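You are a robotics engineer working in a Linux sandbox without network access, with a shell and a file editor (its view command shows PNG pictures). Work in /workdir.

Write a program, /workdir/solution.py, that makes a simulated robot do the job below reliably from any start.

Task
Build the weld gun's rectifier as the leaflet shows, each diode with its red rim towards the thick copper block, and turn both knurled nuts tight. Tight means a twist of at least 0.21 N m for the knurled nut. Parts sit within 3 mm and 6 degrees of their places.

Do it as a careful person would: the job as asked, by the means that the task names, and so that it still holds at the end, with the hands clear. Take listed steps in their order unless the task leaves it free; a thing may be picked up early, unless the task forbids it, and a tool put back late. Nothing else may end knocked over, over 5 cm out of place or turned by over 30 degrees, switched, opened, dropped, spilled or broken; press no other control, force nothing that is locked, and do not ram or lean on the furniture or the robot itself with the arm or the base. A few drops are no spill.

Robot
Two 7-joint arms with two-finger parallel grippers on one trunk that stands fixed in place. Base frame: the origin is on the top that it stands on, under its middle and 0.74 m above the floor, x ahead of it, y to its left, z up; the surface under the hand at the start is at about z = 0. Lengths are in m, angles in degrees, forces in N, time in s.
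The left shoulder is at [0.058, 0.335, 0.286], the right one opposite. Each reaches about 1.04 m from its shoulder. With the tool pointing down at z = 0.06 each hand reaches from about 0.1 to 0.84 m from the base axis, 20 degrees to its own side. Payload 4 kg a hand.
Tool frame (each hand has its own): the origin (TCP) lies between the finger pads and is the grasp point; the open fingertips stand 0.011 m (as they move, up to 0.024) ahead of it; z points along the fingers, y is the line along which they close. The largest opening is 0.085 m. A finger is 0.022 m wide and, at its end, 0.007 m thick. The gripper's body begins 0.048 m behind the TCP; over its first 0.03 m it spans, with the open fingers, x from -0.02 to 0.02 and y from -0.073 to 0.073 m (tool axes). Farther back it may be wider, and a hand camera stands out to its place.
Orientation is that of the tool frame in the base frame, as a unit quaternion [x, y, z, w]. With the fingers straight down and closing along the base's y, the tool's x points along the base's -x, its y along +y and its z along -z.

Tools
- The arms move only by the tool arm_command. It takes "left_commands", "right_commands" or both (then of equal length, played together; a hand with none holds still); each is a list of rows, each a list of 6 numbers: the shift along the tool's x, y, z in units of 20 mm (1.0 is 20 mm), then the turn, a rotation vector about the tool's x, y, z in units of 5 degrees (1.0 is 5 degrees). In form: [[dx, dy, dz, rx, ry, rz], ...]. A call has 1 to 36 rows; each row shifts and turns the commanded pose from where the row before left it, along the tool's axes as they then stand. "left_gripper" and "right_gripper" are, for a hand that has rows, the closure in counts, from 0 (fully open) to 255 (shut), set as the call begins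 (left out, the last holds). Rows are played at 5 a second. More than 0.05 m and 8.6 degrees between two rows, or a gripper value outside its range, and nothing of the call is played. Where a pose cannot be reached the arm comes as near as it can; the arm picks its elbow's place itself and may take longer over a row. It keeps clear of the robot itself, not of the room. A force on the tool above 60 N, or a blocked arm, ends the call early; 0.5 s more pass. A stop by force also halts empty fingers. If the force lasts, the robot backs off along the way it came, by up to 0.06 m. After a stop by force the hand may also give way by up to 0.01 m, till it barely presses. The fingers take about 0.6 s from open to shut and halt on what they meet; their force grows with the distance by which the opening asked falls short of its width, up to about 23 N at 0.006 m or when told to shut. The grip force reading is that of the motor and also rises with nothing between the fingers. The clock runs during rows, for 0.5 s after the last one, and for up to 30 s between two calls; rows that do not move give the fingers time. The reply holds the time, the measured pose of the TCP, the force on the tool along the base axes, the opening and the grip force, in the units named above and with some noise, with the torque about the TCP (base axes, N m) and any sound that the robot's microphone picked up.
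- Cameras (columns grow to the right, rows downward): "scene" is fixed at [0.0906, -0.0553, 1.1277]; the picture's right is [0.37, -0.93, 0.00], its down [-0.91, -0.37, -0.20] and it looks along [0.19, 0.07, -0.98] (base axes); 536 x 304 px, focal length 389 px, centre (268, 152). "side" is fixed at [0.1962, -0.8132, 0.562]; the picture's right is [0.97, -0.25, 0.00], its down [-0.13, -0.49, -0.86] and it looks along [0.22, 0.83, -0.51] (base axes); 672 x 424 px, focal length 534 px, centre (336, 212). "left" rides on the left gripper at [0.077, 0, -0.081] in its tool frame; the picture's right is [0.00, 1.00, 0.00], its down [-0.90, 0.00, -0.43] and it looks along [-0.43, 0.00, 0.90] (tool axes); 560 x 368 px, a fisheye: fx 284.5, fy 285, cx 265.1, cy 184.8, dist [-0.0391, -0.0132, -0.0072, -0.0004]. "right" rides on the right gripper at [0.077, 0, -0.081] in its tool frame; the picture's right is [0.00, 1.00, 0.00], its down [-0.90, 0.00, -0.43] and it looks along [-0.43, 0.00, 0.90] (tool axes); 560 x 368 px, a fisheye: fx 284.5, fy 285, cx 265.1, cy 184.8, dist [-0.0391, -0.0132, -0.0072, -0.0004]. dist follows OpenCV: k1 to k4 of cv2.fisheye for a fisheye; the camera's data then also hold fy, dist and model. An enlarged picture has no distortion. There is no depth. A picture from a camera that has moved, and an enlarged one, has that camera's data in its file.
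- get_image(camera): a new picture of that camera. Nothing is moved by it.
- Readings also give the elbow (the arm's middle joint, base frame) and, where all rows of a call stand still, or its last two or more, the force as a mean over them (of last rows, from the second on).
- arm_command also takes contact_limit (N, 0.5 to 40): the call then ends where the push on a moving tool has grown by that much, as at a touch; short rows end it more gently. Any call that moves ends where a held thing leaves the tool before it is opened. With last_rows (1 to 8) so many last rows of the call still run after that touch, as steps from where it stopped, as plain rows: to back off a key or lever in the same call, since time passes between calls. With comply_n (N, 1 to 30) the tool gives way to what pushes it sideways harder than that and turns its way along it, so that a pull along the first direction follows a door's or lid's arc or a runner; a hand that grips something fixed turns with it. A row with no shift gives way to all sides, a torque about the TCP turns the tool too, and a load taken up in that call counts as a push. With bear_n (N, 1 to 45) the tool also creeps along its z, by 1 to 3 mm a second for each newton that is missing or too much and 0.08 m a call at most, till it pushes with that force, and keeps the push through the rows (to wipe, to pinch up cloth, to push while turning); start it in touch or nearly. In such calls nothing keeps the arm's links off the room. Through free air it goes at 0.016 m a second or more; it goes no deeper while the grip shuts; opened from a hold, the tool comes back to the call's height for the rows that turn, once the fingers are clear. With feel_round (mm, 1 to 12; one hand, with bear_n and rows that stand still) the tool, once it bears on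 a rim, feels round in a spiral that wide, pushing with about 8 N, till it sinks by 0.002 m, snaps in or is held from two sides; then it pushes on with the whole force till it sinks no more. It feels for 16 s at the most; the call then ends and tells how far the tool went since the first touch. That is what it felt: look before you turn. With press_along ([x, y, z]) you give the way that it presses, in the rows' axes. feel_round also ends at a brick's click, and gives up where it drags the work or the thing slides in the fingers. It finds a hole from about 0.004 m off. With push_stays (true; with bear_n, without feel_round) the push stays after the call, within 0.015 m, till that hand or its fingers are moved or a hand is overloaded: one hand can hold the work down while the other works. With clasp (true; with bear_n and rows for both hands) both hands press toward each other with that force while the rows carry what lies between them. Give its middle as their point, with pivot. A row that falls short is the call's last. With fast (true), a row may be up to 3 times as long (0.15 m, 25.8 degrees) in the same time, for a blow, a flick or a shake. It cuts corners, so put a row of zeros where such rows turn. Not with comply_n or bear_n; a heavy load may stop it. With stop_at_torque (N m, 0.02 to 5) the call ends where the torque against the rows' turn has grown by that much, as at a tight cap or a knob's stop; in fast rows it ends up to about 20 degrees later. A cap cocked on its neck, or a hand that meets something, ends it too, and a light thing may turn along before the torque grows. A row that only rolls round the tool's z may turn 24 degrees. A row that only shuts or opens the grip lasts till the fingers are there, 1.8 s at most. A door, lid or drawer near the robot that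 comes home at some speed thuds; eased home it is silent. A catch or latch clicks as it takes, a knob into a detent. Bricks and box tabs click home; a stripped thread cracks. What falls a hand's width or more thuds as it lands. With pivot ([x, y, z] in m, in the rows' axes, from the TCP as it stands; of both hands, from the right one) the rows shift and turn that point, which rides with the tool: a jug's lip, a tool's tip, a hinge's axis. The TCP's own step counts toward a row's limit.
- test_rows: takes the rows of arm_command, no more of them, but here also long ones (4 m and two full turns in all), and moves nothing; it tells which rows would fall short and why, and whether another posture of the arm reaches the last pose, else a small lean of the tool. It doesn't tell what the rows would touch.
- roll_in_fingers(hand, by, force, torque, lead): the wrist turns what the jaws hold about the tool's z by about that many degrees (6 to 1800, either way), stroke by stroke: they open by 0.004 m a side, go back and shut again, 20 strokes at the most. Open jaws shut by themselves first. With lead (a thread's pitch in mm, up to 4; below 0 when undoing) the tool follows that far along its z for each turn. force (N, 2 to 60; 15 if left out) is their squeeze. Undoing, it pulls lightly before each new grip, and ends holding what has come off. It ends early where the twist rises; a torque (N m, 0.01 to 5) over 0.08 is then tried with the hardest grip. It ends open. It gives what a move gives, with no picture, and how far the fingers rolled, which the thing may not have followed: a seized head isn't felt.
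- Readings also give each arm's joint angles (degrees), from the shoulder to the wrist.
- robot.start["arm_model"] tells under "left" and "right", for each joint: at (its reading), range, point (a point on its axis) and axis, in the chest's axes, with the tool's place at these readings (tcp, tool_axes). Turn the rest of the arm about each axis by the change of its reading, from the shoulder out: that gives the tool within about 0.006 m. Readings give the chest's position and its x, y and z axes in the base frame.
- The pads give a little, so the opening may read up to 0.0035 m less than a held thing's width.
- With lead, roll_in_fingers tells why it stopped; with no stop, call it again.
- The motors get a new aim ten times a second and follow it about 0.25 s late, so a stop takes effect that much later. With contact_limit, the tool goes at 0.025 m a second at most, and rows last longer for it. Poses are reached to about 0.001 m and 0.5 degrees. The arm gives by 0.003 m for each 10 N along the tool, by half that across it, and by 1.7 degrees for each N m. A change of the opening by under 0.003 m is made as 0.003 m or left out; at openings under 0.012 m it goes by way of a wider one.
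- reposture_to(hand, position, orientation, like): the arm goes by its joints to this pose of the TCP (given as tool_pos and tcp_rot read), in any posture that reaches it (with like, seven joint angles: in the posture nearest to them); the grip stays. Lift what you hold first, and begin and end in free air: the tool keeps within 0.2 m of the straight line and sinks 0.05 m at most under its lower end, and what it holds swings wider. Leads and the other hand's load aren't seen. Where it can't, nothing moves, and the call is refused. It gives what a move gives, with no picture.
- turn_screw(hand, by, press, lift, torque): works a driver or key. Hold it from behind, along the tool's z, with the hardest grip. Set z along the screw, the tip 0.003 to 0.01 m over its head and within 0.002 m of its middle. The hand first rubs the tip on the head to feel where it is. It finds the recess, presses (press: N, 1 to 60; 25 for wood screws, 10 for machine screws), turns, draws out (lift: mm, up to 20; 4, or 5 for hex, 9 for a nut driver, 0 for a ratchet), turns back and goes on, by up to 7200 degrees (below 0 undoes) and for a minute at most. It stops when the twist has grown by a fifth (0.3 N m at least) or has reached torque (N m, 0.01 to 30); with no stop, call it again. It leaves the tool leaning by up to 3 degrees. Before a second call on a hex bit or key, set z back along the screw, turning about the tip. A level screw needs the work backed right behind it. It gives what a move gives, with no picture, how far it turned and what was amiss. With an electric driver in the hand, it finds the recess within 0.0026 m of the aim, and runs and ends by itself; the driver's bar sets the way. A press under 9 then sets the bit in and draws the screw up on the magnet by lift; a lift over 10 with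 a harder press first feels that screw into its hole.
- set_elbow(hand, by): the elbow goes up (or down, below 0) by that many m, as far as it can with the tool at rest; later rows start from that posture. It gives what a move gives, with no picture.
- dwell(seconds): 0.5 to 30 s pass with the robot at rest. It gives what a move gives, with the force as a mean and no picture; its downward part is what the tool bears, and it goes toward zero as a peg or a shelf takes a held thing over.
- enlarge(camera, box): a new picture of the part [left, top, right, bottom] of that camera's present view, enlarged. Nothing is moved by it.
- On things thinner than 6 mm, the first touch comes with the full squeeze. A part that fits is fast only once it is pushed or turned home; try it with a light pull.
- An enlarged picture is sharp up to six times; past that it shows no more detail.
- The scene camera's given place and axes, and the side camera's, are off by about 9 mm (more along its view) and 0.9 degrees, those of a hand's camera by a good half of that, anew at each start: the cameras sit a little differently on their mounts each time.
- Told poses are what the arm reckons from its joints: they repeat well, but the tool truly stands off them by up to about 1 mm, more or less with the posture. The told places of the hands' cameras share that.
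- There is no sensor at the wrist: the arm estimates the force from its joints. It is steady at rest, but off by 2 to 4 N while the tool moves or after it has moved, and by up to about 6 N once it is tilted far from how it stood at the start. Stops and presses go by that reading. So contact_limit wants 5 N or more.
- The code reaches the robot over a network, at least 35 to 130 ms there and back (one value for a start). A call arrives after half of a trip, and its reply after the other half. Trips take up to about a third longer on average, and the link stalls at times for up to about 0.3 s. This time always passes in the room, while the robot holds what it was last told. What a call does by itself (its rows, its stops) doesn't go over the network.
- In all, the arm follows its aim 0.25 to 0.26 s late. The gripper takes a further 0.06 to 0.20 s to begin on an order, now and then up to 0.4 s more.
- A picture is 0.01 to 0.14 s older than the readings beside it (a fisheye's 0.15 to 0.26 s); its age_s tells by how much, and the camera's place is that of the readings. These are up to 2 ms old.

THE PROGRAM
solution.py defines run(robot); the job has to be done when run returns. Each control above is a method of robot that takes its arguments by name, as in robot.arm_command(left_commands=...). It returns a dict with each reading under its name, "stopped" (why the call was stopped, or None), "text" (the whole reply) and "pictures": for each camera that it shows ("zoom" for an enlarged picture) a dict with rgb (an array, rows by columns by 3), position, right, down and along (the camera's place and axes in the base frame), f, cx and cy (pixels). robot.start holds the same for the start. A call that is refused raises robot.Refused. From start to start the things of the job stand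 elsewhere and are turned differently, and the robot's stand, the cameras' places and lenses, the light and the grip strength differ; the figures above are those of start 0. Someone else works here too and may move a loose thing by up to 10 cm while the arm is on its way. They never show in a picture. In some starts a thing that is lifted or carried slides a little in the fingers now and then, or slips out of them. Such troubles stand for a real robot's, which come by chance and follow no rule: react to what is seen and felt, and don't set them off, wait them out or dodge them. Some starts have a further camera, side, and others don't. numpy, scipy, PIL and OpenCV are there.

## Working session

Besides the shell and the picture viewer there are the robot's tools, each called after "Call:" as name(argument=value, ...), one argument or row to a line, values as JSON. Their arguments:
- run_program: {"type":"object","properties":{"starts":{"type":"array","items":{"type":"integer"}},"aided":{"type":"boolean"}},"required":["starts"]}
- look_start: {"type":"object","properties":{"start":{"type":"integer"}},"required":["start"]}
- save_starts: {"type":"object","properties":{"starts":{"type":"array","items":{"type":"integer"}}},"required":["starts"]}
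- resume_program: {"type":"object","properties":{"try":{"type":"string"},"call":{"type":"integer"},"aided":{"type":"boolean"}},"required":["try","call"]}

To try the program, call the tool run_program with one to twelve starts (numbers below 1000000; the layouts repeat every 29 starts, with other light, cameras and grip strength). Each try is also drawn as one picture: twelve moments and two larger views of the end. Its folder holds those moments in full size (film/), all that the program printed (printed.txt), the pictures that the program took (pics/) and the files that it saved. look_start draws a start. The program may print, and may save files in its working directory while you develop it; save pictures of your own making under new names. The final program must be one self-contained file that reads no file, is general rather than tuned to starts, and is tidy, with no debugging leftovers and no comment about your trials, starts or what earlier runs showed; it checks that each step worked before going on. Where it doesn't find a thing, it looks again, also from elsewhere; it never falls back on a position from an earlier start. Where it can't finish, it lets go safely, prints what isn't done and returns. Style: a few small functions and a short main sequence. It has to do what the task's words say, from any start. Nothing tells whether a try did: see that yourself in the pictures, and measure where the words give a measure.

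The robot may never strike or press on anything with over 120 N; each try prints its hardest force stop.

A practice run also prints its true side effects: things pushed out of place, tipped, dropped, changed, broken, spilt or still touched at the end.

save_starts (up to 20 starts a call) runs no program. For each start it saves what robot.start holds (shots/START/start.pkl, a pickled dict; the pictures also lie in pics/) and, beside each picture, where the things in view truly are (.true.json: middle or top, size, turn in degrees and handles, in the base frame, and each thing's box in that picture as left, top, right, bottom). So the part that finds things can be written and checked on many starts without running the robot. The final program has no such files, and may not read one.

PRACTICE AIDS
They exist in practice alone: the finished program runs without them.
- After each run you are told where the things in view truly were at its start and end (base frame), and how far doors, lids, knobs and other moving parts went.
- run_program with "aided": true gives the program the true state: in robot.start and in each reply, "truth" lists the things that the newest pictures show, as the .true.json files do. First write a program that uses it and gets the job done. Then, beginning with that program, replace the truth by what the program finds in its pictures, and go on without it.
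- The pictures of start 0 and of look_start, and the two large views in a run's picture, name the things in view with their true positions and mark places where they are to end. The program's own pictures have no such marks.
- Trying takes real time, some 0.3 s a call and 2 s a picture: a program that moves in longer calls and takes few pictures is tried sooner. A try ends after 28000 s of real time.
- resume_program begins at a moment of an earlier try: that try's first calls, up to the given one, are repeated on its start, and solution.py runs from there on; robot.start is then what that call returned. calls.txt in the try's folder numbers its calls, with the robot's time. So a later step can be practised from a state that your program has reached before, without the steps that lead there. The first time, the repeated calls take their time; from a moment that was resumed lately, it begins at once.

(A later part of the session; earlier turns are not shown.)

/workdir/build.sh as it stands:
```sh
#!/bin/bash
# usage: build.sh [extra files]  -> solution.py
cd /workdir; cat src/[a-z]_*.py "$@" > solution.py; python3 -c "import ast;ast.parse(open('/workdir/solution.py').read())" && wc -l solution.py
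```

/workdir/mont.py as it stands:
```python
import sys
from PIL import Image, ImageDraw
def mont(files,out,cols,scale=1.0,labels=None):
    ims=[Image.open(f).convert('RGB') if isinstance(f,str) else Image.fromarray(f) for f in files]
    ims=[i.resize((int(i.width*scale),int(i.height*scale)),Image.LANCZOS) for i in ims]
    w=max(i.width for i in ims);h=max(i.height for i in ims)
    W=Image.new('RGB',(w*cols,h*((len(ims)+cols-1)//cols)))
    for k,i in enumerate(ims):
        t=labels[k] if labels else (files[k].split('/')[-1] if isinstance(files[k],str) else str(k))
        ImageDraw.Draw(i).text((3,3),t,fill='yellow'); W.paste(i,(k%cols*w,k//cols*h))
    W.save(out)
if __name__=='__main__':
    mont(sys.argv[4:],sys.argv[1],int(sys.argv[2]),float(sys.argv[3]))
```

Call:
run_program(
  starts=[157,158,159,160,161,162,163,164,165,166,167,168],
)

```text
start 157: the program ran to its end; ended at 1764 s after 1221 calls; force stops 0; side effects: none; picture: runs/031_start157/film.png
truly, at the start (base frame, m): tie plate middle [0.328, 0.094, 0.056], turned -31.0 degrees; insulating sleeve middle [0.235, 0.219, 0.043], turned -90.0 degrees; insulating sleeve middle [0.235, 0.171, 0.043], turned -90.0 degrees; insulating board middle [0.43, 0.25, 0.016], turned -90.0 degrees; thin copper plate middle [0.135, 0.2, 0.006], turned 90.0 degrees; welding diode middle [0.334, 0.281, 0.007], turned -174.0 degrees; thick copper block middle [0.325, -0.119, 0.008], turned 153.0 degrees; welding diode middle [0.315, -0.013, 0.007], turned 19.0 degrees; thin copper plate middle [0.25, 0.411, 0.006], turned -81.0 degrees; thrust puck middle [0.385, -0.231, 0.007], turned 119.0 degrees; disc spring middle [0.43, -0.085, 0.017], turned -90.0 degrees; steel yoke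 middle [0.24, -0.311, 0.006], turned 97.0 degrees; knurled nut middle [0.203, 0.048, 0.009], turned -52.0 degrees; knurled nut middle [0.368, -0.302, 0.009], turned 49.0 degrees; leaflet middle [0.626, -0.069, 0.133], turned -93.0 degrees
truly, at the end (base frame, m): tie plate middle [0.328, 0.092, 0.056], turned -30.0 degrees; insulating sleeve middle [0.365, 0.07, 0.05], turned -98.0 degrees; insulating sleeve middle [0.293, 0.113, 0.05], turned -98.0 degrees; insulating board middle [0.329, 0.092, 0.015], turned 150.0 degrees; thin copper plate middle [0.135, 0.2, 0.006], turned 90.0 degrees; welding diode middle [0.401, -0.001, 0.007], turned 0.0 degrees; thick copper block middle [0.325, -0.119, 0.008], turned 153.0 degrees; welding diode middle [0.315, -0.013, 0.007], turned 19.0 degrees; thin copper plate middle [0.322, 0.08, 0.023], turned 150.0 degrees; thrust puck middle [0.385, -0.231, 0.007], turned 119.0 degrees; disc spring middle [0.43, -0.085, 0.017], turned -90.0 degrees; steel yoke middle [0.24, -0.311, 0.006], turned 97.0 degrees; knurled nut middle [0.203, 0.048, 0.009], turned -52.0 degrees; knurled nut middle [0.368, -0.302, 0.009], turned 49.0 degrees
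Not done: diode, thick copper block, turned diode, thin copper plate, thrust puck, disc spring, yoke, knurled nut, knurled nut, tightening both nuts; the diode does not go down to its place.

start 158: the program ran to its end; ended at 1690 s after 746 calls; force stops 0; side effects: none; picture: runs/031_start158/film.png
truly, at the start (base frame, m): tie plate middle [0.114, -0.188, 0.056], turned 45.0 degrees; insulating sleeve middle [0.235, 0.119, 0.043], turned -90.0 degrees; insulating sleeve middle [0.235, 0.071, 0.043], turned -90.0 degrees; insulating board middle [0.43, 0.15, 0.016], turned -90.0 degrees; thin copper plate middle [0.272, -0.013, 0.006], turned 94.0 degrees; welding diode middle [0.337, 0.361, 0.007], turned 90.0 degrees; thick copper block middle [0.254, -0.176, 0.008], turned -12.0 degrees; welding diode middle [0.447, 0.036, 0.007], turned -58.0 degrees; thin copper plate middle [0.466, 0.289, 0.006], turned -46.0 degrees; thrust puck middle [0.217, -0.336, 0.007], turned -21.0 degrees; disc spring middle [0.43, -0.185, 0.017], turned -90.0 degrees; steel yoke middle [0.393, -0.302, 0.006], turned -111.0 degrees; knurled nut middle [0.241, -0.409, 0.009], turned 30.0 degrees; knurled nut middle [0.504, -0.371, 0.009], turned -28.0 degrees; leaflet middle [0.64, -0.017, 0.133], turned -98.0 degrees
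truly, at the end (base frame, m): tie plate middle [0.114, -0.149, 0.056], turned 45.0 degrees; insulating sleeve middle [0.143, -0.12, 0.05], turned -117.0 degrees; insulating sleeve middle [0.084, -0.18, 0.05], turned -63.0 degrees; insulating board middle [0.113, -0.15, 0.015], turned -134.0 degrees; thin copper plate middle [0.105, -0.141, 0.023], turned 46.0 degrees; welding diode middle [0.114, -0.149, 0.032], turned -15.0 degrees; thick copper block middle [0.122, -0.159, 0.047], turned 45.0 degrees; welding diode middle [0.113, -0.151, 0.058], turned 93.0 degrees; thin copper plate middle [0.105, -0.141, 0.071], turned 45.0 degrees; thrust puck middle [0.114, -0.15, 0.08], turned -36.0 degrees; disc spring middle [0.114, -0.15, 0.085], turned -119.0 degrees; steel yoke middle [0.114, -0.15, 0.094], turned -135.0 degrees; knurled nut middle [0.143, -0.119, 0.108], turned 2.0 degrees; knurled nut middle [0.084, -0.179, 0.108], turned 99.0 degrees

start 159: the program ran to its end; ended at 2330 s after 939 calls; force stops 0; side effects: none; picture: runs/031_start159/film.png
truly, at the start (base frame, m): tie plate middle [0.548, 0.076, 0.056], turned 95.0 degrees; insulating sleeve middle [0.769, 0.115, 0.043], turned -180.0 degrees; insulating sleeve middle [0.721, 0.115, 0.043], turned -180.0 degrees; insulating board middle [0.797, -0.078, 0.016], turned -180.0 degrees; thin copper plate middle [0.762, 0.212, 0.006], turned 166.0 degrees; welding diode middle [0.647, 0.027, 0.007], turned -100.0 degrees; thick copper block middle [0.237, 0.257, 0.008], turned 135.0 degrees; welding diode middle [0.303, -0.112, 0.007], turned 103.0 degrees; thin copper plate middle [0.978, 0.042, 0.006], turned -61.0 degrees; thrust puck middle [0.697, -0.079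, 0.007], turned 93.0 degrees; disc spring middle [0.465, -0.08, 0.017], turned 180.0 degrees; steel yoke middle [0.56, -0.063, 0.006], turned -65.0 degrees; knurled nut middle [0.209, 0.151, 0.009], turned -90.0 degrees; knurled nut middle [0.525, 0.2, 0.009], turned -92.0 degrees; leaflet middle [0.628, -0.282, 0.133], turned -167.0 degrees
truly, at the end (base frame, m): tie plate middle [0.566, 0.074, 0.056], turned 106.0 degrees; insulating sleeve middle [0.555, 0.114, 0.05], turned 171.0 degrees; insulating sleeve middle [0.578, 0.034, 0.05], turned 171.0 degrees; insulating board middle [0.566, 0.075, 0.015], turned -73.0 degrees; thin copper plate middle [0.554, 0.072, 0.023], turned 104.0 degrees; welding diode middle [0.565, 0.075, 0.032], turned -117.0 degrees; thick copper block middle [0.577, 0.078, 0.047], turned 105.0 degrees; welding diode middle [0.566, 0.074, 0.058], turned 85.0 degrees; thin copper plate middle [0.554, 0.072, 0.071], turned 105.0 degrees; thrust puck middle [0.565, 0.075, 0.08], turned 154.0 degrees; disc spring middle [0.525, 0.036, 0.003], turned -128.0 degrees; steel yoke middle [0.56, -0.063, 0.006], turned -65.0 degrees; knurled nut middle [0.209, 0.151, 0.009], turned -90.0 degrees; knurled nut middle [0.525, 0.2, 0.009], turned -92.0 degrees
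Not done: disc spring, yoke, knurled nut, knurled nut, tightening both nuts; the fingers did not close on the disc spring.

start 160: the program ran to its end; ended at 1530 s after 688 calls; force stops 0; side effects: none; picture: runs/031_start160/film.png
truly, at the start (base frame, m): tie plate middle [0.319, -0.053, 0.056], turned -14.0 degrees; insulating sleeve middle [0.235, 0.169, 0.043], turned -90.0 degrees; insulating sleeve middle [0.235, 0.121, 0.043], turned -90.0 degrees; insulating board middle [0.43, 0.2, 0.016], turned -90.0 degrees; thin copper plate middle [0.32, 0.063, 0.006], turned 4.0 degrees; welding diode middle [0.199, -0.022, 0.007], turned 106.0 degrees; thick copper block middle [0.345, -0.442, 0.008], turned 85.0 degrees; welding diode middle [0.493, -0.273, 0.007], turned 37.0 degrees; thin copper plate middle [0.285, 0.364, 0.006], turned -151.0 degrees; thrust puck middle [0.105, -0.008, 0.007], turned -93.0 degrees; disc spring middle [0.43, -0.135, 0.017], turned -90.0 degrees; steel yoke middle [0.041, -0.123, 0.006], turned -151.0 degrees; knurled nut middle [0.259, -0.14, 0.009], turned -11.0 degrees; knurled nut middle [0.364, -0.149, 0.009], turned -109.0 degrees; leaflet middle [0.631, 0.037, 0.133], turned -95.0 degrees
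truly, at the end (base frame, m): tie plate middle [0.319, -0.053, 0.056], turned -15.0 degrees; insulating sleeve middle [0.278, -0.042, 0.05], turned -119.0 degrees; insulating sleeve middle [0.359, -0.064, 0.05], turned -105.0 degrees; insulating board middle [0.319, -0.054, 0.015], turned 165.0 degrees; thin copper plate middle [0.316, -0.064, 0.023], turned 165.0 degrees; welding diode middle [0.32, -0.053, 0.032], turned 120.0 degrees; thick copper block middle [0.323, -0.041, 0.047], turned 165.0 degrees; welding diode middle [0.32, -0.052, 0.058], turned 12.0 degrees; thin copper plate middle [0.316, -0.065, 0.071], turned 165.0 degrees; thrust puck middle [0.32, -0.053, 0.08], turned -77.0 degrees; disc spring middle [0.32, -0.053, 0.085], turned -90.0 degrees; steel yoke middle [0.318, -0.053, 0.094], turned -16.0 degrees; knurled nut middle [0.278, -0.042, 0.108], turned -7.0 degrees; knurled nut middle [0.359, -0.065, 0.108], turned -104.0 degrees

start 161: the program ran to its end; ended at 1773 s after 801 calls; force stops 0; side effects: none; picture: runs/031_start161/film.png
truly, at the start (base frame, m): tie plate middle [0.056, 0.152, 0.056], turned -159.0 degrees; insulating sleeve middle [0.235, 0.219, 0.043], turned -90.0 degrees; insulating sleeve middle [0.235, 0.171, 0.043], turned -90.0 degrees; insulating board middle [0.43, 0.25, 0.016], turned -90.0 degrees; thin copper plate middle [0.283, -0.089, 0.006], turned 132.0 degrees; welding diode middle [0.203, 0.37, 0.007], turned -102.0 degrees; thick copper block middle [0.321, -0.226, 0.008], turned -175.0 degrees; welding diode middle [0.437, 0.111, 0.007], turned -94.0 degrees; thin copper plate middle [0.381, 0.374, 0.006], turned 113.0 degrees; thrust puck middle [0.447, -0.272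, 0.007], turned 127.0 degrees; disc spring middle [0.43, -0.085, 0.017], turned -90.0 degrees; steel yoke middle [0.334, 0.079, 0.006], turned -40.0 degrees; knurled nut middle [0.422, -0.144, 0.009], turned -121.0 degrees; knurled nut middle [0.111, -0.175, 0.009], turned -173.0 degrees; leaflet middle [0.629, -0.053, 0.133], turned -81.0 degrees
truly, at the end (base frame, m): tie plate middle [0.057, 0.153, 0.056], turned -160.0 degrees; insulating sleeve middle [0.017, 0.138, 0.05], turned -68.0 degrees; insulating sleeve middle [0.096, 0.167, 0.05], turned -113.0 degrees; insulating board middle [0.057, 0.152, 0.015], turned -160.0 degrees; thin copper plate middle [0.052, 0.164, 0.023], turned 21.0 degrees; welding diode middle [0.056, 0.153, 0.058], turned -21.0 degrees; thick copper block middle [0.06, 0.142, 0.047], turned 20.0 degrees; welding diode middle [0.056, 0.152, 0.032], turned -88.0 degrees; thin copper plate middle [0.052, 0.164, 0.071], turned 20.0 degrees; thrust puck middle [0.056, 0.153, 0.08], turned 162.0 degrees; disc spring middle [0.056, 0.153, 0.085], turned -69.0 degrees; steel yoke middle [0.058, 0.152, 0.094], turned -160.0 degrees; knurled nut middle [0.017, 0.138, 0.108], turned -128.0 degrees; knurled nut middle [0.096, 0.167, 0.108], turned -180.0 degrees

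start 162: the program ran to its end; ended at 1753 s after 750 calls; force stops 0; side effects: none; picture: runs/031_start162/film.png
truly, at the start (base frame, m): tie plate middle [0.279, -0.086, 0.056], turned -90.0 degrees; insulating sleeve middle [0.235, 0.119, 0.043], turned -90.0 degrees; insulating sleeve middle [0.235, 0.071, 0.043], turned -90.0 degrees; insulating board middle [0.429, 0.149, 0.016], turned -90.0 degrees; thin copper plate middle [0.14, 0.134, 0.006], turned -85.0 degrees; welding diode middle [0.359, -0.027, 0.007], turned 69.0 degrees; thick copper block middle [0.294, -0.225, 0.008], turned 82.0 degrees; welding diode middle [0.454, 0.004, 0.007], turned -121.0 degrees; thin copper plate middle [0.3, 0.102, 0.006], turned 89.0 degrees; thrust puck middle [0.189, -0.069, 0.007], turned -30.0 degrees; disc spring middle [0.43, -0.185, 0.017], turned -90.0 degrees; steel yoke middle [0.251, -0.422, 0.006], turned -79.0 degrees; knurled nut middle [0.069, -0.073, 0.009], turned 116.0 degrees; knurled nut middle [0.351, -0.366, 0.009], turned -136.0 degrees; leaflet middle [0.625, -0.006, 0.133], turned -86.0 degrees
truly, at the end (base frame, m): tie plate middle [0.278, -0.086, 0.056], turned -91.0 degrees; insulating sleeve middle [0.277, -0.128, 0.05], turned -115.0 degrees; insulating sleeve middle [0.279, -0.045, 0.05], turned -101.0 degrees; insulating board middle [0.279, -0.086, 0.015], turned -91.0 degrees; thin copper plate middle [0.266, -0.086, 0.023], turned 88.0 degrees; welding diode middle [0.277, -0.087, 0.032], turned 82.0 degrees; thick copper block middle [0.29, -0.088, 0.047], turned 89.0 degrees; welding diode middle [0.279, -0.088, 0.058], turned 165.0 degrees; thin copper plate middle [0.266, -0.086, 0.071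], turned 89.0 degrees; thrust puck middle [0.278, -0.086, 0.08], turned -76.0 degrees; disc spring middle [0.278, -0.086, 0.085], turned -92.0 degrees; steel yoke middle [0.278, -0.087, 0.094], turned -91.0 degrees; knurled nut middle [0.279, -0.044, 0.108], turned 105.0 degrees; knurled nut middle [0.277, -0.128, 0.108], turned -115.0 degrees

start 163: the program ran to its end; ended at 1563 s after 712 calls; force stops 0; side effects: none; picture: runs/031_start163/film.png
truly, at the start (base frame, m): tie plate middle [0.359, 0.111, 0.056], turned -73.0 degrees; insulating sleeve middle [0.235, 0.219, 0.043], turned -90.0 degrees; insulating sleeve middle [0.235, 0.171, 0.043], turned -90.0 degrees; insulating board middle [0.43, 0.25, 0.016], turned -90.0 degrees; thin copper plate middle [0.097, 0.104, 0.006], turned -180.0 degrees; welding diode middle [0.154, 0.247, 0.007], turned -38.0 degrees; thick copper block middle [0.215, -0.324, 0.008], turned 62.0 degrees; welding diode middle [0.178, 0.003, 0.007], turned 60.0 degrees; thin copper plate middle [0.219, 0.459, 0.006], turned -68.0 degrees; thrust puck middle [0.27, 0.1, 0.007], turned 106.0 degrees; disc spring middle [0.43, -0.085, 0.017], turned -90.0 degrees; steel yoke middle [0.166, -0.132, 0.006], turned -147.0 degrees; knurled nut middle [0.064, -0.153, 0.009], turned 42.0 degrees; knurled nut middle [0.435, 0.008, 0.009], turned 136.0 degrees; leaflet middle [0.615, 0.073, 0.133], turned -86.0 degrees
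truly, at the end (base frame, m): tie plate middle [0.359, 0.111, 0.056], turned -74.0 degrees; insulating sleeve middle [0.371, 0.071, 0.05], turned -118.0 degrees; insulating sleeve middle [0.347, 0.152, 0.05], turned -102.0 degrees; insulating board middle [0.359, 0.111, 0.015], turned -74.0 degrees; thin copper plate middle [0.348, 0.109, 0.023], turned 106.0 degrees; welding diode middle [0.359, 0.11, 0.058], turned 91.0 degrees; thick copper block middle [0.37, 0.114, 0.047], turned 106.0 degrees; welding diode middle [0.359, 0.112, 0.032], turned 61.0 degrees; thin copper plate middle [0.348, 0.108, 0.071], turned 106.0 degrees; thrust puck middle [0.36, 0.111, 0.08], turned -132.0 degrees; disc spring middle [0.36, 0.111, 0.085], turned -59.0 degrees; steel yoke middle [0.359, 0.112, 0.094], turned -74.0 degrees; knurled nut middle [0.347, 0.151, 0.108], turned 77.0 degrees; knurled nut middle [0.37, 0.071, 0.108], turned 109.0 degrees

start 164: the program ran to its end; ended at 1798 s after 788 calls; force stops 0; side effects: none; picture: runs/031_start164/film.png
truly, at the start (base frame, m): tie plate middle [0.317, -0.013, 0.056], turned 165.0 degrees; insulating sleeve middle [0.235, 0.169, 0.043], turned -90.0 degrees; insulating sleeve middle [0.235, 0.121, 0.043], turned -90.0 degrees; insulating board middle [0.43, 0.2, 0.016], turned -90.0 degrees; thin copper plate middle [0.332, 0.188, 0.006], turned -172.0 degrees; welding diode middle [0.245, 0.313, 0.007], turned -131.0 degrees; thick copper block middle [0.315, -0.167, 0.008], turned -27.0 degrees; welding diode middle [0.106, -0.015, 0.007], turned 114.0 degrees; thin copper plate middle [0.414, 0.375, 0.006], turned -157.0 degrees; thrust puck middle [0.058, -0.233, 0.007], turned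 -11.0 degrees; disc spring middle [0.43, -0.135, 0.017], turned -90.0 degrees; steel yoke middle [0.306, -0.368, 0.006], turned 153.0 degrees; knurled nut middle [0.462, -0.246, 0.009], turned 76.0 degrees; knurled nut middle [0.171, 0.053, 0.009], turned 65.0 degrees; leaflet middle [0.607, 0.056, 0.133], turned -86.0 degrees
truly, at the end (base frame, m): tie plate middle [0.313, -0.016, 0.056], turned 167.0 degrees; insulating sleeve middle [0.272, -0.006, 0.05], turned -93.0 degrees; insulating sleeve middle [0.354, -0.026, 0.05], turned -117.0 degrees; insulating board middle [0.313, -0.016, 0.015], turned 167.0 degrees; thin copper plate middle [0.31, -0.027, 0.071], turned 167.0 degrees; welding diode middle [0.313, -0.017, 0.032], turned 175.0 degrees; thick copper block middle [0.316, -0.004, 0.047], turned 167.0 degrees; welding diode middle [0.314, -0.016, 0.058], turned 144.0 degrees; thin copper plate middle [0.31, -0.028, 0.023], turned 167.0 degrees; thrust puck middle [0.313, -0.016, 0.08], turned 122.0 degrees; disc spring middle [0.312, -0.015, 0.085], turned -88.0 degrees; steel yoke middle [0.312, -0.016, 0.094], turned 166.0 degrees; knurled nut middle [0.272, -0.006, 0.108], turned 97.0 degrees; knurled nut middle [0.354, -0.026, 0.108], turned 9.0 degrees

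start 165: the program ran to its end; ended at 1597 s after 678 calls; force stops 0; side effects: none; picture: runs/031_start165/film.png
truly, at the start (base frame, m): tie plate middle [0.365, 0.126, 0.056], turned -54.0 degrees; insulating sleeve middle [0.235, 0.319, 0.043], turned -90.0 degrees; insulating sleeve middle [0.235, 0.271, 0.043], turned -90.0 degrees; insulating board middle [0.43, 0.35, 0.016], turned -90.0 degrees; thin copper plate middle [0.083, 0.117, 0.006], turned 159.0 degrees; welding diode middle [0.183, 0.252, 0.007], turned 167.0 degrees; thick copper block middle [0.38, -0.283, 0.008], turned 171.0 degrees; welding diode middle [0.254, 0.221, 0.007], turned 1.0 degrees; thin copper plate middle [0.232, 0.392, 0.006], turned 174.0 degrees; thrust puck middle [0.308, -0.042, 0.007], turned 32.0 degrees; disc spring middle [0.43, 0.015, 0.017], turned -90.0 degrees; steel yoke middle [0.455, -0.142, 0.006], turned 119.0 degrees; knurled nut middle [0.357, -0.196, 0.009], turned 80.0 degrees; knurled nut middle [0.263, 0.151, 0.009], turned -92.0 degrees; leaflet middle [0.579, 0.195, 0.133], turned -89.0 degrees
truly, at the end (base frame, m): tie plate middle [0.365, 0.127, 0.056], turned -56.0 degrees; insulating sleeve middle [0.389, 0.092, 0.05], turned -114.0 degrees; insulating sleeve middle [0.342, 0.161, 0.05], turned -97.0 degrees; insulating board middle [0.365, 0.126, 0.015], turned 124.0 degrees; thin copper plate middle [0.355, 0.12, 0.023], turned 124.0 degrees; welding diode middle [0.365, 0.128, 0.032], turned -98.0 degrees; thick copper block middle [0.375, 0.133, 0.047], turned 125.0 degrees; welding diode middle [0.366, 0.125, 0.058], turned -56.0 degrees; thin copper plate middle [0.355, 0.12, 0.071], turned 124.0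 degrees; thrust puck middle [0.365, 0.127, 0.08], turned 51.0 degrees; disc spring middle [0.365, 0.127, 0.085], turned -86.0 degrees; steel yoke middle [0.365, 0.127, 0.094], turned 124.0 degrees; knurled nut middle [0.389, 0.092, 0.108], turned 74.0 degrees; knurled nut middle [0.342, 0.161, 0.108], turned 22.0 degrees

start 166: the program ran to its end; ended at 2237 s after 931 calls; force stops 0; side effects: none; picture: runs/031_start166/film.png
truly, at the start (base frame, m): tie plate middle [0.115, 0.09, 0.056], turned 101.0 degrees; insulating sleeve middle [0.235, 0.219, 0.043], turned -90.0 degrees; insulating sleeve middle [0.235, 0.171, 0.043], turned -90.0 degrees; insulating board middle [0.43, 0.25, 0.016], turned -90.0 degrees; thin copper plate middle [0.337, 0.235, 0.006], turned -71.0 degrees; welding diode middle [0.257, 0.098, 0.007], turned -78.0 degrees; thick copper block middle [0.317, -0.015, 0.008], turned -76.0 degrees; welding diode middle [0.249, -0.152, 0.007], turned -54.0 degrees; thin copper plate middle [0.295, 0.376, 0.006], turned 166.0 degrees; thrust puck middle [0.287, -0.294, 0.007], turned -62.0 degrees; disc spring middle [0.43, -0.085, 0.017], turned -90.0 degrees; steel yoke middle [0.435, -0.252, 0.006], turned 2.0 degrees; knurled nut middle [0.146, -0.242, 0.009], turned -141.0 degrees; knurled nut middle [0.462, -0.189, 0.009], turned 109.0 degrees; leaflet middle [0.62, 0.074, 0.133], turned -79.0 degrees
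truly, at the end (base frame, m): tie plate middle [0.107, 0.089, 0.056], turned 104.0 degrees; insulating sleeve middle [0.116, 0.049, 0.05], turned -61.0 degrees; insulating sleeve middle [0.096, 0.13, 0.05], turned -63.0 degrees; insulating board middle [0.105, 0.089, 0.015], turned -76.0 degrees; thin copper plate middle [0.095, 0.086, 0.023], turned 104.0 degrees; welding diode middle [0.108, 0.09, 0.032], turned -48.0 degrees; thick copper block middle [0.119, 0.093, 0.047], turned 104.0 degrees; welding diode middle [0.107, 0.091, 0.058], turned -93.0 degrees; thin copper plate middle [0.095, 0.086, 0.071], turned 104.0 degrees; thrust puck middle [0.107, 0.089, 0.08], turned -64.0 degrees; disc spring middle [0.108, 0.089, 0.085], turned -31.0 degrees; steel yoke middle [0.107, 0.089, 0.094], turned 104.0 degrees; knurled nut middle [0.097, 0.13, 0.108], turned 117.0 degrees; knurled nut middle [0.117, 0.049, 0.108], turned 144.0 degrees

start 167: the program ran to its end; ended at 1546 s after 698 calls; force stops 0; side effects: none; picture: runs/031_start167/film.png
truly, at the start (base frame, m): tie plate middle [0.538, -0.225, 0.056], turned -60.0 degrees; insulating sleeve middle [0.431, -0.115, 0.043], turned 0.0 degrees; insulating sleeve middle [0.479, -0.115, 0.043], turned 0.0 degrees; insulating board middle [0.4, 0.08, 0.016], turned 0.0 degrees; thin copper plate middle [0.152, 0.053, 0.006], turned 37.0 degrees; welding diode middle [0.285, -0.027, 0.007], turned 75.0 degrees; thick copper block middle [0.657, -0.014, 0.008], turned 5.0 degrees; welding diode middle [0.917, 0.053, 0.007], turned -105.0 degrees; thin copper plate middle [0.407, -0.213, 0.006], turned 110.0 degrees; thrust puck middle [0.752, -0.229, 0.007], turned 115.0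 degrees; disc spring middle [0.733, 0.08, 0.017], turned 3.0 degrees; steel yoke middle [0.849, -0.291, 0.006], turned -95.0 degrees; knurled nut middle [0.847, 0.035, 0.009], turned 72.0 degrees; knurled nut middle [0.676, -0.182, 0.009], turned 10.0 degrees; leaflet middle [0.543, 0.25, 0.133], turned 8.0 degrees
truly, at the end (base frame, m): tie plate middle [0.536, -0.226, 0.056], turned -61.0 degrees; insulating sleeve middle [0.557, -0.263, 0.05], turned -13.0 degrees; insulating sleeve middle [0.516, -0.189, 0.05], turned -15.0 degrees; insulating board middle [0.536, -0.227, 0.015], turned -60.0 degrees; thin copper plate middle [0.526, -0.231, 0.023], turned 119.0 degrees; welding diode middle [0.536, -0.225, 0.032], turned -15.0 degrees; thick copper block middle [0.547, -0.22, 0.047], turned 119.0 degrees; welding diode middle [0.536, -0.226, 0.058], turned -135.0 degrees; thin copper plate middle [0.526, -0.232, 0.071], turned 119.0 degrees; thrust puck middle [0.536, -0.226, 0.08], turned 85.0 degrees; disc spring middle [0.536, -0.226, 0.085], turned -28.0 degrees; steel yoke middle [0.536, -0.226, 0.094], turned 120.0 degrees; knurled nut middle [0.516, -0.189, 0.108], turned -73.0 degrees; knurled nut middle [0.557, -0.262, 0.108], turned -33.0 degrees

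start 168: the program ran to its end; ended at 1723 s after 776 calls; force stops 0; side effects: none; picture: runs/031_start168/film.png
truly, at the start (base frame, m): tie plate middle [0.327, 0.117, 0.056], turned 40.0 degrees; insulating sleeve middle [0.235, 0.219, 0.043], turned -90.0 degrees; insulating sleeve middle [0.235, 0.171, 0.043], turned -90.0 degrees; insulating board middle [0.43, 0.25, 0.016], turned -90.0 degrees; thin copper plate middle [0.339, 0.237, 0.006], turned 175.0 degrees; welding diode middle [0.187, 0.074, 0.007], turned 57.0 degrees; thick copper block middle [0.185, -0.174, 0.008], turned -156.0 degrees; welding diode middle [0.323, 0.003, 0.007], turned -139.0 degrees; thin copper plate middle [0.395, 0.407, 0.006], turned 32.0 degrees; thrust puck middle [0.111, 0.0, 0.007], turned -75.0 degrees; disc spring middle [0.43, -0.085, 0.017], turned -90.0 degrees; steel yoke middle [0.305, -0.293, 0.006], turned -7.0 degrees; knurled nut middle [0.4, -0.327, 0.009], turned 163.0 degrees; knurled nut middle [0.321, -0.108, 0.009], turned 57.0 degrees; leaflet middle [0.587, 0.095, 0.133], turned -89.0 degrees
truly, at the end (base frame, m): tie plate middle [0.326, 0.116, 0.056], turned 39.0 degrees; insulating sleeve middle [0.294, 0.09, 0.05], turned 113.0 degrees; insulating sleeve middle [0.359, 0.143, 0.05], turned -113.0 degrees; insulating board middle [0.326, 0.117, 0.015], turned -141.0 degrees; thin copper plate middle [0.319, 0.127, 0.071], turned 39.0 degrees; welding diode middle [0.325, 0.116, 0.032], turned 126.0 degrees; thick copper block middle [0.334, 0.107, 0.047], turned 39.0 degrees; welding diode middle [0.327, 0.116, 0.058], turned -82.0 degrees; thin copper plate middle [0.318, 0.125, 0.023], turned 39.0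 degrees; thrust puck middle [0.328, 0.118, 0.08], turned -50.0 degrees; disc spring middle [0.327, 0.118, 0.085], turned -96.0 degrees; steel yoke middle [0.326, 0.116, 0.094], turned 39.0 degrees; knurled nut middle [0.294, 0.09, 0.108], turned -170.0 degrees; knurled nut middle [0.359, 0.143, 0.108], turned 40.0 degrees
```

```bash
cd /workdir && cmp solution.py tmp/final031.py && echo same && ls runs/031_start157 && ls runs/031_start157/pics | wc -l && sed -n '330,420p' runs/031_start157/calls.txt | cut -c1-170
```

```text
same
calls.txt
film
film.png
pics
printed.txt
solution.py
960
330 503.1 s arm_command
331 505.7 s arm_command
332 507.3 s arm_command
333 508.9 s arm_command
334 509.1 s enlarge
335 518.0 s arm_command
336 518.1 s enlarge
337 518.3 s enlarge
338 518.8 s enlarge
339 520.5 s arm_command
340 527.6 s arm_command
341 527.7 s enlarge
342 527.9 s enlarge
343 529.7 s arm_command
344 531.3 s arm_command
345 532.9 s arm_command
346 535.5 s arm_command
347 535.6 s enlarge
348 536.9 s arm_command
349 537.0 s enlarge
350 537.2 s enlarge
351 539.0 s arm_command
352 540.6 s arm_command
353 542.2 s arm_command
354 544.7 s arm_command
355 544.8 s enlarge
356 546.0 s arm_command
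357 546.1 s enlarge
358 546.3 s enlarge
359 548.2 s arm_command
360 549.8 s arm_command
361 551.4 s arm_command
362 553.9 s arm_command
363 554.0 s enlarge
364 555.3 s arm_command
365 555.4 s enlarge
366 555.6 s enlarge
367 557.4 s arm_command
368 559.0 s arm_command
369 560.6 s arm_command
370 563.1 s arm_command
371 563.2 s enlarge
372 564.4 s arm_command
373 564.5 s enlarge
374 564.7 s enlarge
375 566.5 s arm_command
376 568.1 s arm_command
377 569.8 s arm_command
378 572.6 s arm_command
379 572.7 s enlarge
380 574.0 s arm_command
381 574.0 s enlarge
382 574.2 s enlarge
383 576.0 s arm_command
384 577.6 s arm_command
385 579.2 s arm_command
386 581.3 s arm_command
387 581.4 s enlarge
388 582.4 s arm_command
389 582.5 s enlarge
390 582.7 s enlarge
391 584.5 s arm_command
392 586.1 s arm_command
393 587.7 s arm_command
394 590.2 s arm_command
395 590.3 s enlarge
396 591.7 s arm_command
397 591.8 s enlarge
398 592.0 s enlarge
399 593.8 s arm_command
400 595.4 s arm_command
401 597.0 s arm_command
402 598.7 s arm_command
403 598.8 s enlarge
404 599.8 s arm_command
405 600.0 s enlarge
406 600.1 s enlarge
407 602.0 s arm_command
408 603.6 s arm_command
409 605.2 s arm_command
410 607.4 s arm_command
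411 607.5 s enlarge
412 608.6 s arm_command
413 608.7 s enlarge
414 608.8 s enlarge
415 610.6 s arm_command
416 612.2 s arm_command
417 613.9 s arm_command
418 615.6 s arm_command
419 615.7 s enlarge
420 616.8 s arm_command
```

View /workdir/runs/031_start157/film.png

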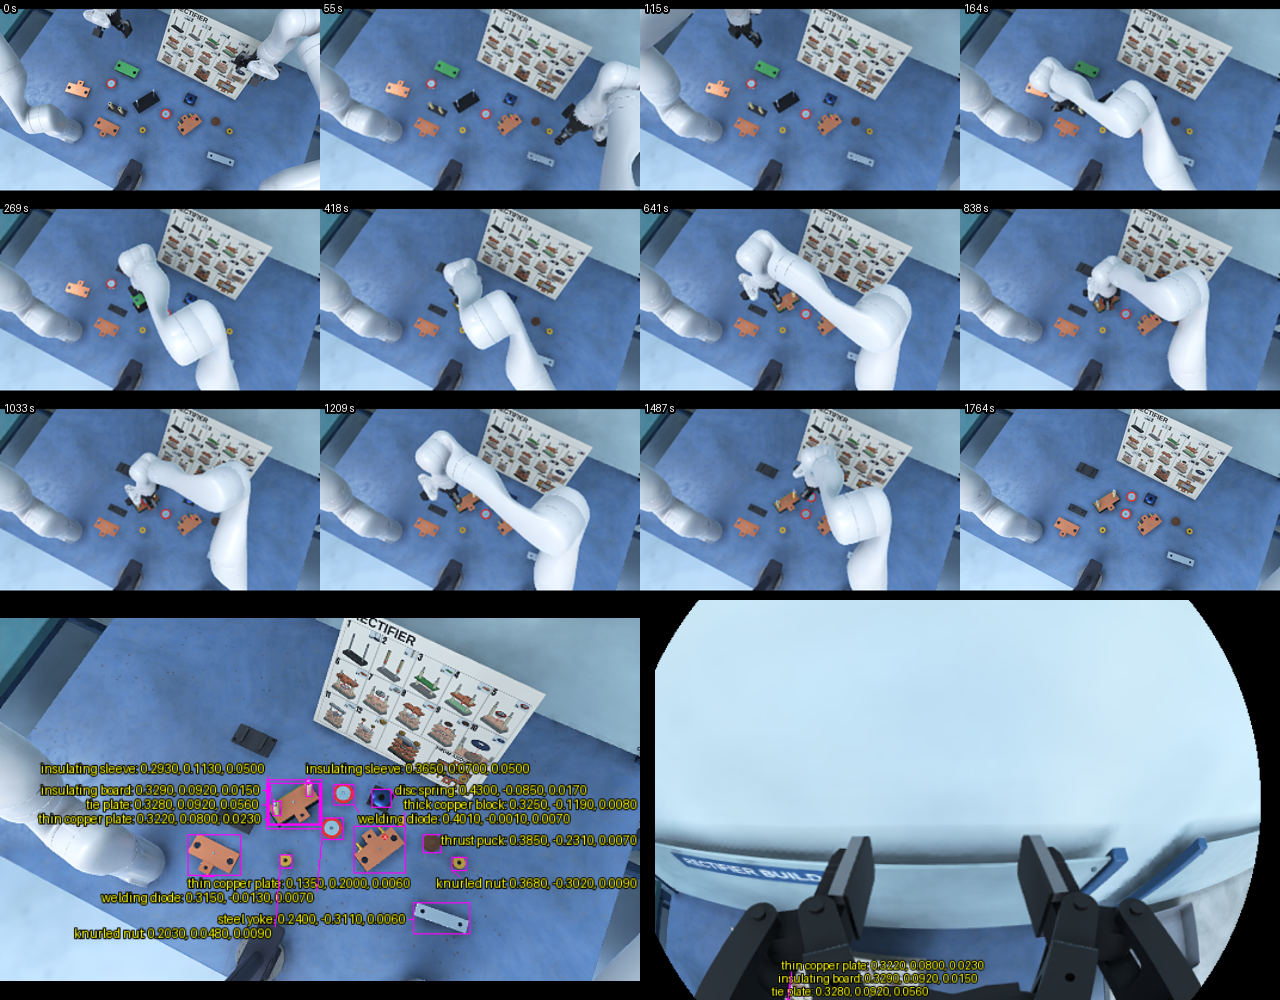

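View /workdir/runs/031_start159/film.png

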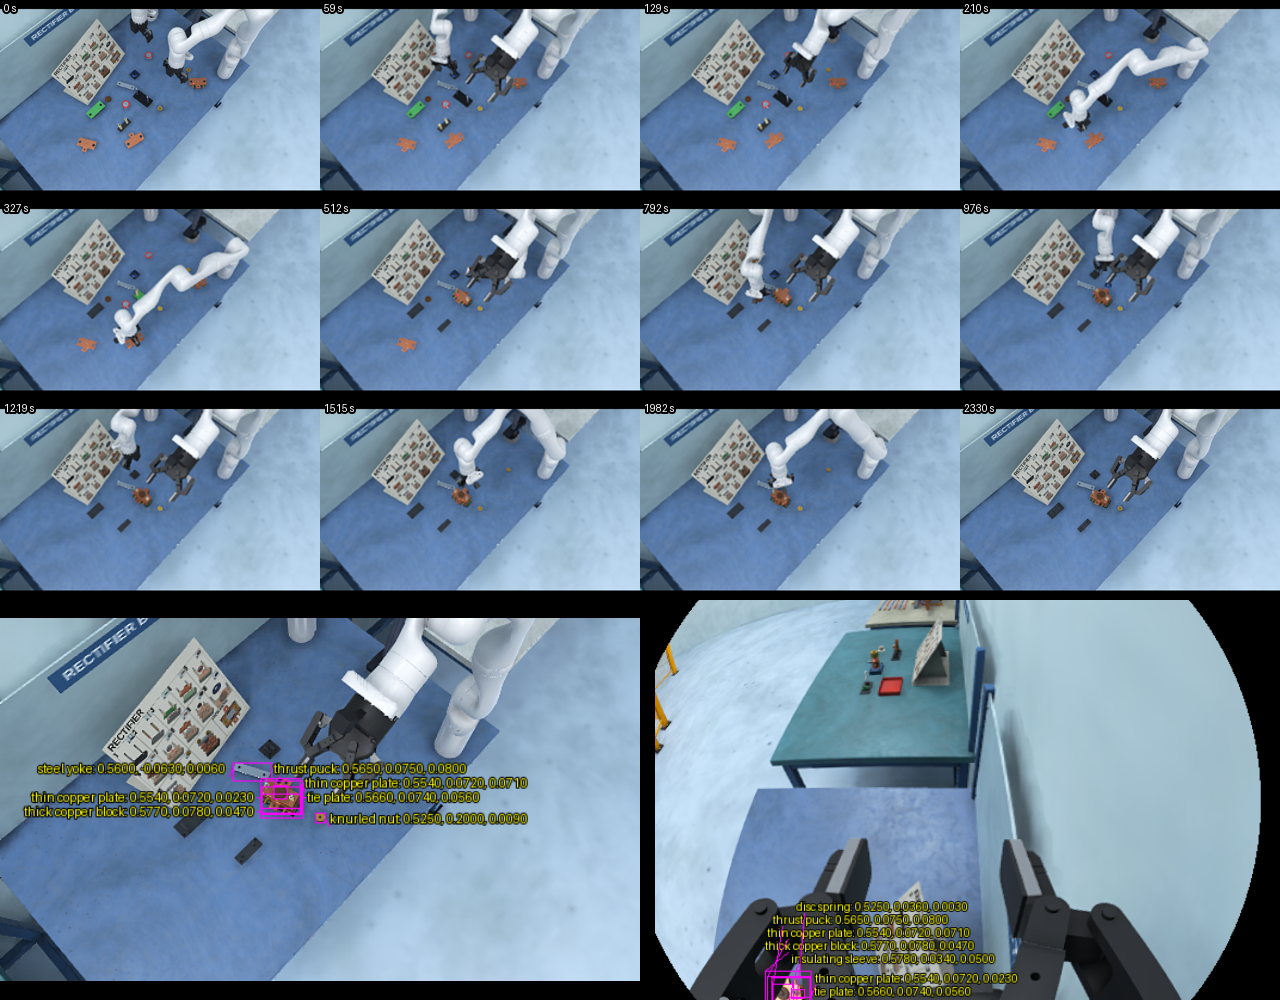

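```bash
cd /workdir && ls runs/031_start157/pics | grep png | sort -n | sed -n '100,200p' | tr '\n' ' '; echo; awk 'NR>=225 && NR<=335' runs/031_start157/calls.txt | awk '{printf "%s:%s:%s ", $1,$2,substr($4,1,3)}'; echo; cat dbg.py | head -60; cat dbg_end.py
```

```text
224_zoom.png 226_zoom.png 232_zoom.png 235_zoom.png 236_zoom.png 241_zoom.png 242_zoom.png 248_zoom.png 251_zoom.png 255_zoom.png 259_zoom.png 261_zoom.png 269_zoom.png 272_zoom.png 273_zoom.png 274_zoom.png 277_zoom.png 278_zoom.png 283_zoom.png 285_zoom.png 286_zoom.png 292_zoom.png 294_zoom.png 295_zoom.png 300_zoom.png 302_zoom.png 303_zoom.png 309_zoom.png 311_zoom.png 312_zoom.png 316_zoom.png 318_zoom.png 319_zoom.png 322_zoom.png 324_zoom.png 325_zoom.png 331_zoom.png 333_zoom.png 334_zoom.png 339_zoom.png 341_zoom.png 342_zoom.png 345_zoom.png 347_zoom.png 348_zoom.png 351_zoom.png 362_zoom.png 366_zoom.png 368_zoom.png 375_zoom.png 378_zoom.png 379_zoom.png 380_zoom.png 383_zoom.png 384_zoom.png 389_zoom.png 391_zoom.png 392_zoom.png 397_zoom.png 400_zoom.png 401_zoom.png 406_zoom.png 408_zoom.png 409_zoom.png 414_zoom.png 416_zoom.png 417_zoom.png 422_zoom.png 424_zoom.png 425_zoom.png 431_zoom.png 433_zoom.png 434_zoom.png 439_zoom.png 441_zoom.png 442_zoom.png 447_zoom.png 449_zoom.png 450_zoom.png 456_zoom.png 458_zoom.png 459_zoom.png 464_zoom.png 475_zoom.png 478_zoom.png 480_zoom.png 486_zoom.png 489_zoom.png 490_zoom.png 491_zoom.png 495_zoom.png 496_zoom.png 501_zoom.png 503_zoom.png 504_zoom.png 509_zoom.png 511_zoom.png 512_zoom.png 516_zoom.png 518_zoom.png 519_zoom.png 
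225:357.4:arm 226:357.6:enl 227:358.7:arm 228:360.5:arm 229:362.1:arm 230:363.7:arm 231:366.3:arm 232:368.0:arm 233:369.6:arm 234:369.7:enl 235:374.7:arm 236:374.8:enl 237:375.0:enl 238:375.6:enl 239:377.4:arm 240:384.4:arm 241:384.5:enl 242:384.7:enl 243:386.6:arm 244:388.3:arm 245:389.9:arm 246:392.5:arm 247:392.7:enl 248:394.0:arm 249:394.1:enl 250:394.3:enl 251:396.1:arm 252:397.7:arm 253:399.4:arm 254:401.9:arm 255:402.1:enl 256:403.3:arm 257:403.4:enl 258:403.7:enl 259:405.5:arm 260:407.1:arm 261:408.7:arm 262:411.3:arm 263:411.4:enl 264:412.8:arm 265:412.9:enl 266:413.1:enl 267:414.9:arm 268:416.5:arm 269:418.1:arm 270:420.4:arm 271:420.6:enl 272:421.8:arm 273:422.0:enl 274:422.1:enl 275:424.0:arm 276:425.6:arm 277:427.8:arm 278:428.0:enl 279:429.1:arm 280:429.2:enl 281:429.4:enl 282:431.2:arm 283:433.7:arm 284:433.8:enl 285:435.1:arm 286:435.2:enl 287:435.4:enl 288:437.2:arm 289:438.8:arm 290:440.4:arm 291:442.0:arm 292:442.1:enl 293:443.2:arm 294:443.3:enl 295:443.4:enl 296:445.3:arm 297:446.9:arm 298:448.5:arm 299:450.7:arm 300:450.8:enl 301:452.1:arm 302:452.3:enl 303:452.5:enl 304:454.3:arm 305:456.2:arm 306:456.4:enl 307:457.5:arm 308:457.6:enl 309:457.8:enl 310:459.9:arm 311:461.8:arm 312:461.9:enl 313:462.9:arm 314:465.4:arm 315:475.0:arm 316:476.6:arm 317:478.9:arm 318:480.9:arm 319:482.3:arm 320:484.1:arm 321:489.0:arm 322:489.1:enl 323:491.7:arm 324:496.6:arm 325:496.8:enl 326:498.5:arm 327:498.6:enl 328:499.6:arm 329:501.4:arm 330:503.1:arm 331:505.7:arm 332:507.3:arm 333:508.9:arm 334:509.1:enl 335:518.0:arm 


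# DEBUG
import pickle, time
np.set_printoptions(precision=2, suppress=True, linewidth=200)
_D = dict(cell=None, n=0, t0=time.time())
_LOG = open('log.txt', 'w')
def _fmt(x):
    if isinstance(x, np.ndarray) and x.shape == (4, 4):
        return '(%.1f %.1f %.1f y%.1f t%.1f)' % (*x[:3, 3] * 1000, yaw_of(x), np.degrees(np.arccos(min(1, abs(x[2, 2])))))
    if isinstance(x, np.ndarray) and x.shape == (6,) and np.abs(x[:3]).max() < .2:
        return '[%.1f %.1f %.1f | %.1f %.1f %.1f]' % (*x[:3] * 1000, *x[3:])
    if isinstance(x, float): return '%.3f' % x
    return str(x)
def log(*a, picture=None, shape=None, fit=None, inspected=None):
    c = _D['cell']; tag = ''
    if inspected is not None:
        _D['n'] += 1; tag = '#%d' % _D['n']
        pics, kind, point, pose = inspected; ims = []
        for p in pics:
            im = p.smooth.clip(0, 255).astype(np.uint8).copy()
            if pose is not None:
                for u in visible_edges(p, kind.shape, pose, [])[1]: im[int(u[1] + .5), int(u[0] + .5)] = (255, 0, 255)
            ims.append(cv2.resize(im, None, fx=400 / im.shape[0], fy=400 / im.shape[0], interpolation=cv2.INTER_AREA)[:399])
        if ims: cv2.imwrite('see%03d.jpg' % _D['n'], np.hstack(ims)[..., ::-1])
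        plain = lambda shapes: [((s.planes, s.hulls, s.edges), f) for s, f in shapes]
        pickle.dump(dict(pics=[dict(vars(p), smooth=p.smooth.astype(np.float16), screens=plain(p.screens)) for p in pics], kind=kind.name, point=point, pose=pose,
                         parts=[(p.kind.name, p.pose, STEPS.index(p.step) if False else next((i for i, s in enumerate(STEPS) if s is p.step), None)) for p in c.parts],
                         fixed=plain(c.fixed), stands=plain(c.stands)), open('insp%03d.pkl' % _D['n'], 'wb'))
    if picture is not None:
        _D['n'] += 1; tag = '#%d' % _D['n']
        im = picture.smooth.clip(0, 255).astype(np.uint8).copy()
        for u in visible_edges(picture, shape, fit, [])[1]: im[int(u[1] + .5), int(u[0] + .5)] = (255, 0, 255)
        cv2.imwrite('see%03d.jpg' % _D['n'], im[..., ::-1])
    print('%.0f' % (c.readings['t'] if c else 0), *map(_fmt, a), tag, file=_LOG, flush=True)
_init = Cell.__init__
def _i(s, r): _D['cell'] = s; _init(s, r)
Cell.__init__ = _i
_call = Cell.call
def _c(s, control, **k):
    if s.readings['t'] > CAP: raise TimeoutError('cap')
    return _call(s, control, **k)
Cell.call = _c
CAP = 3200
_go = go
def go(arm, goal):
    _go(arm, goal)
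    e = np.linalg.norm(arm.read('elbow') - linkage(arm.side, posture(arm.side, arm.tool))[0])
    log(' go', arm.side[0], goal, 'elbow %.2f' % e, arm.read('joint angles').round().astype(int))
_run = run
def run(robot):
    import traceback
    try: _run(robot)
    except Exception as e:
        log(traceback.format_exc()); print('EXC', repr(e))
    log('real %.0f cpu %.0f' % (time.time() - _D['t0'], time.process_time()))
```

```bash
cd /workdir && P=runs/031_start157/pics; python3 mont.py tmp/m.png 4 0.6 $P/269_zoom.png $P/272_zoom.png $P/273_zoom.png $P/274_zoom.png $P/277_zoom.png $P/278_zoom.png $P/283_zoom.png $P/285_zoom.png $P/286_zoom.png $P/292_zoom.png $P/300_zoom.png $P/309_zoom.png; python3 -c "
from PIL import Image; print(Image.open('/workdir/tmp/m.png').size)"; ./build.sh dbg.py dbg_end.py; echo "CAP = 1500" >> solution.py
```

```text
(1344, 1008)
2084 solution.py
```

View /workdir/tmp/m.png

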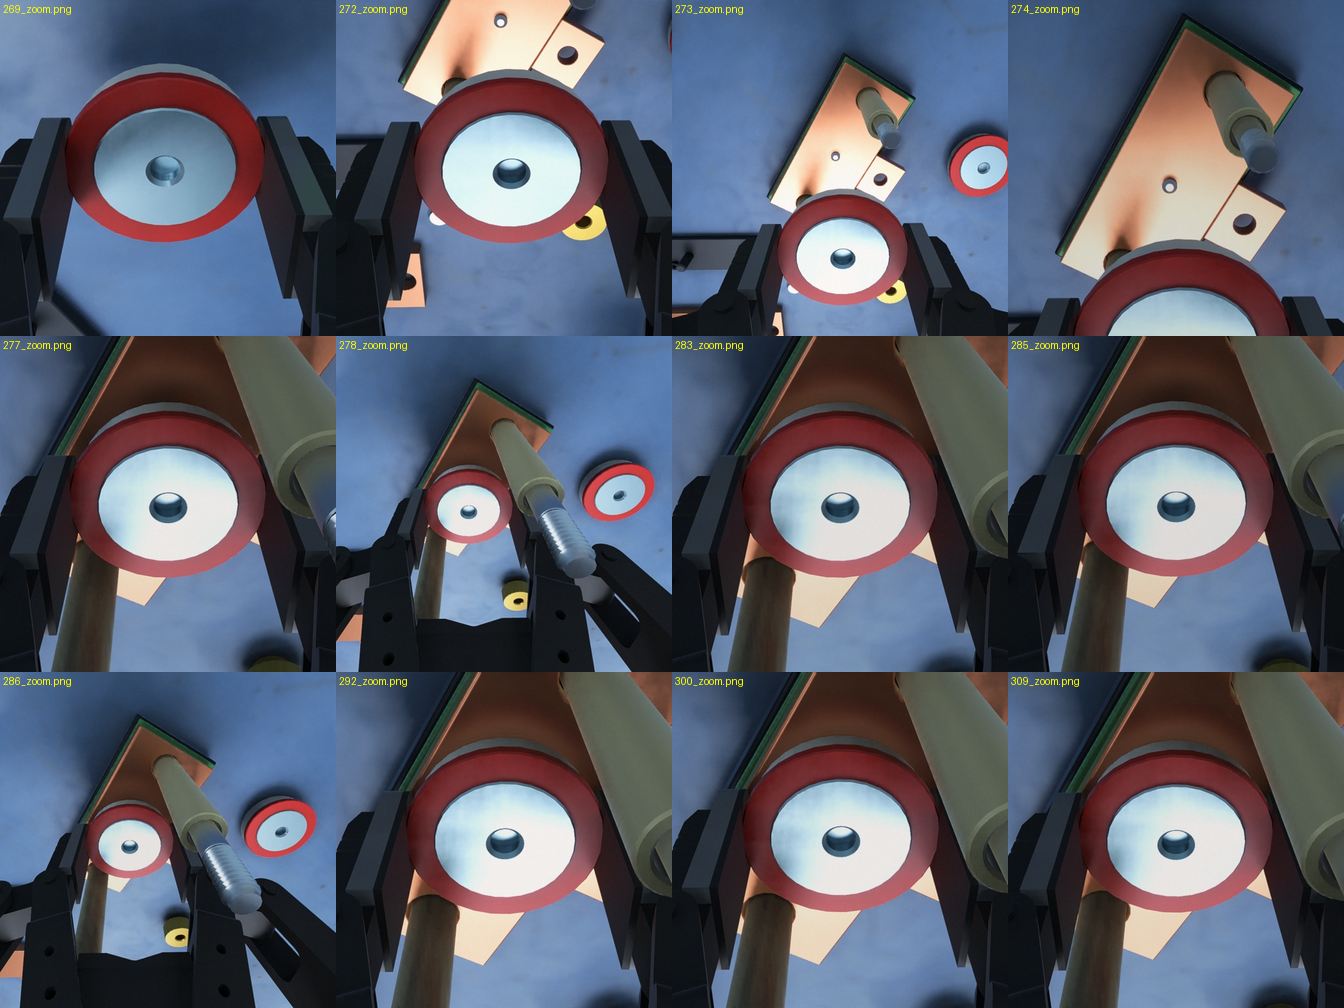

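```bash
cd /workdir && ./build.sh dbg.py dbg_end.py; echo "CAP = 1250" >> solution.py; P=runs/031_start159/pics; ls $P | grep png | sort -n | awk -F_ '$1>470 && $1<760' | tr '\n' ' '
```

```text
2084 solution.py
471_zoom.png 473_zoom.png 475_zoom.png 477_zoom.png 481_zoom.png 483_zoom.png 489_zoom.png 491_zoom.png 492_zoom.png 493_zoom.png 496_zoom.png 497_zoom.png 500_zoom.png 504_zoom.png 507_zoom.png 510_zoom.png 516_zoom.png 522_right.png 524_zoom.png 526_zoom.png 528_zoom.png 530_zoom.png 531_zoom.png 535_zoom.png 537_zoom.png 549_right.png 552_zoom.png 555_zoom.png 558_zoom.png 561_zoom.png 562_zoom.png 565_zoom.png 567_zoom.png 581_right.png 584_zoom.png 586_zoom.png 589_zoom.png 592_zoom.png 593_zoom.png 598_zoom.png 600_zoom.png 611_right.png 614_zoom.png 616_zoom.png 618_zoom.png 621_zoom.png 622_zoom.png 626_zoom.png 628_zoom.png 640_right.png 643_zoom.png 645_zoom.png 648_zoom.png 650_zoom.png 651_zoom.png 656_zoom.png 658_zoom.png 669_left.png 671_zoom.png 674_zoom.png 677_zoom.png 681_zoom.png 682_zoom.png 686_zoom.png 688_zoom.png 703_zoom.png 706_zoom.png 708_zoom.png 712_zoom.png 713_zoom.png 716_zoom.png 718_zoom.png 722_zoom.png 725_zoom.png 728_zoom.png 733_zoom.png 734_zoom.png 738_zoom.png 740_zoom.png 753_zoom.png 756_zoom.png 759_zoom.png 
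```

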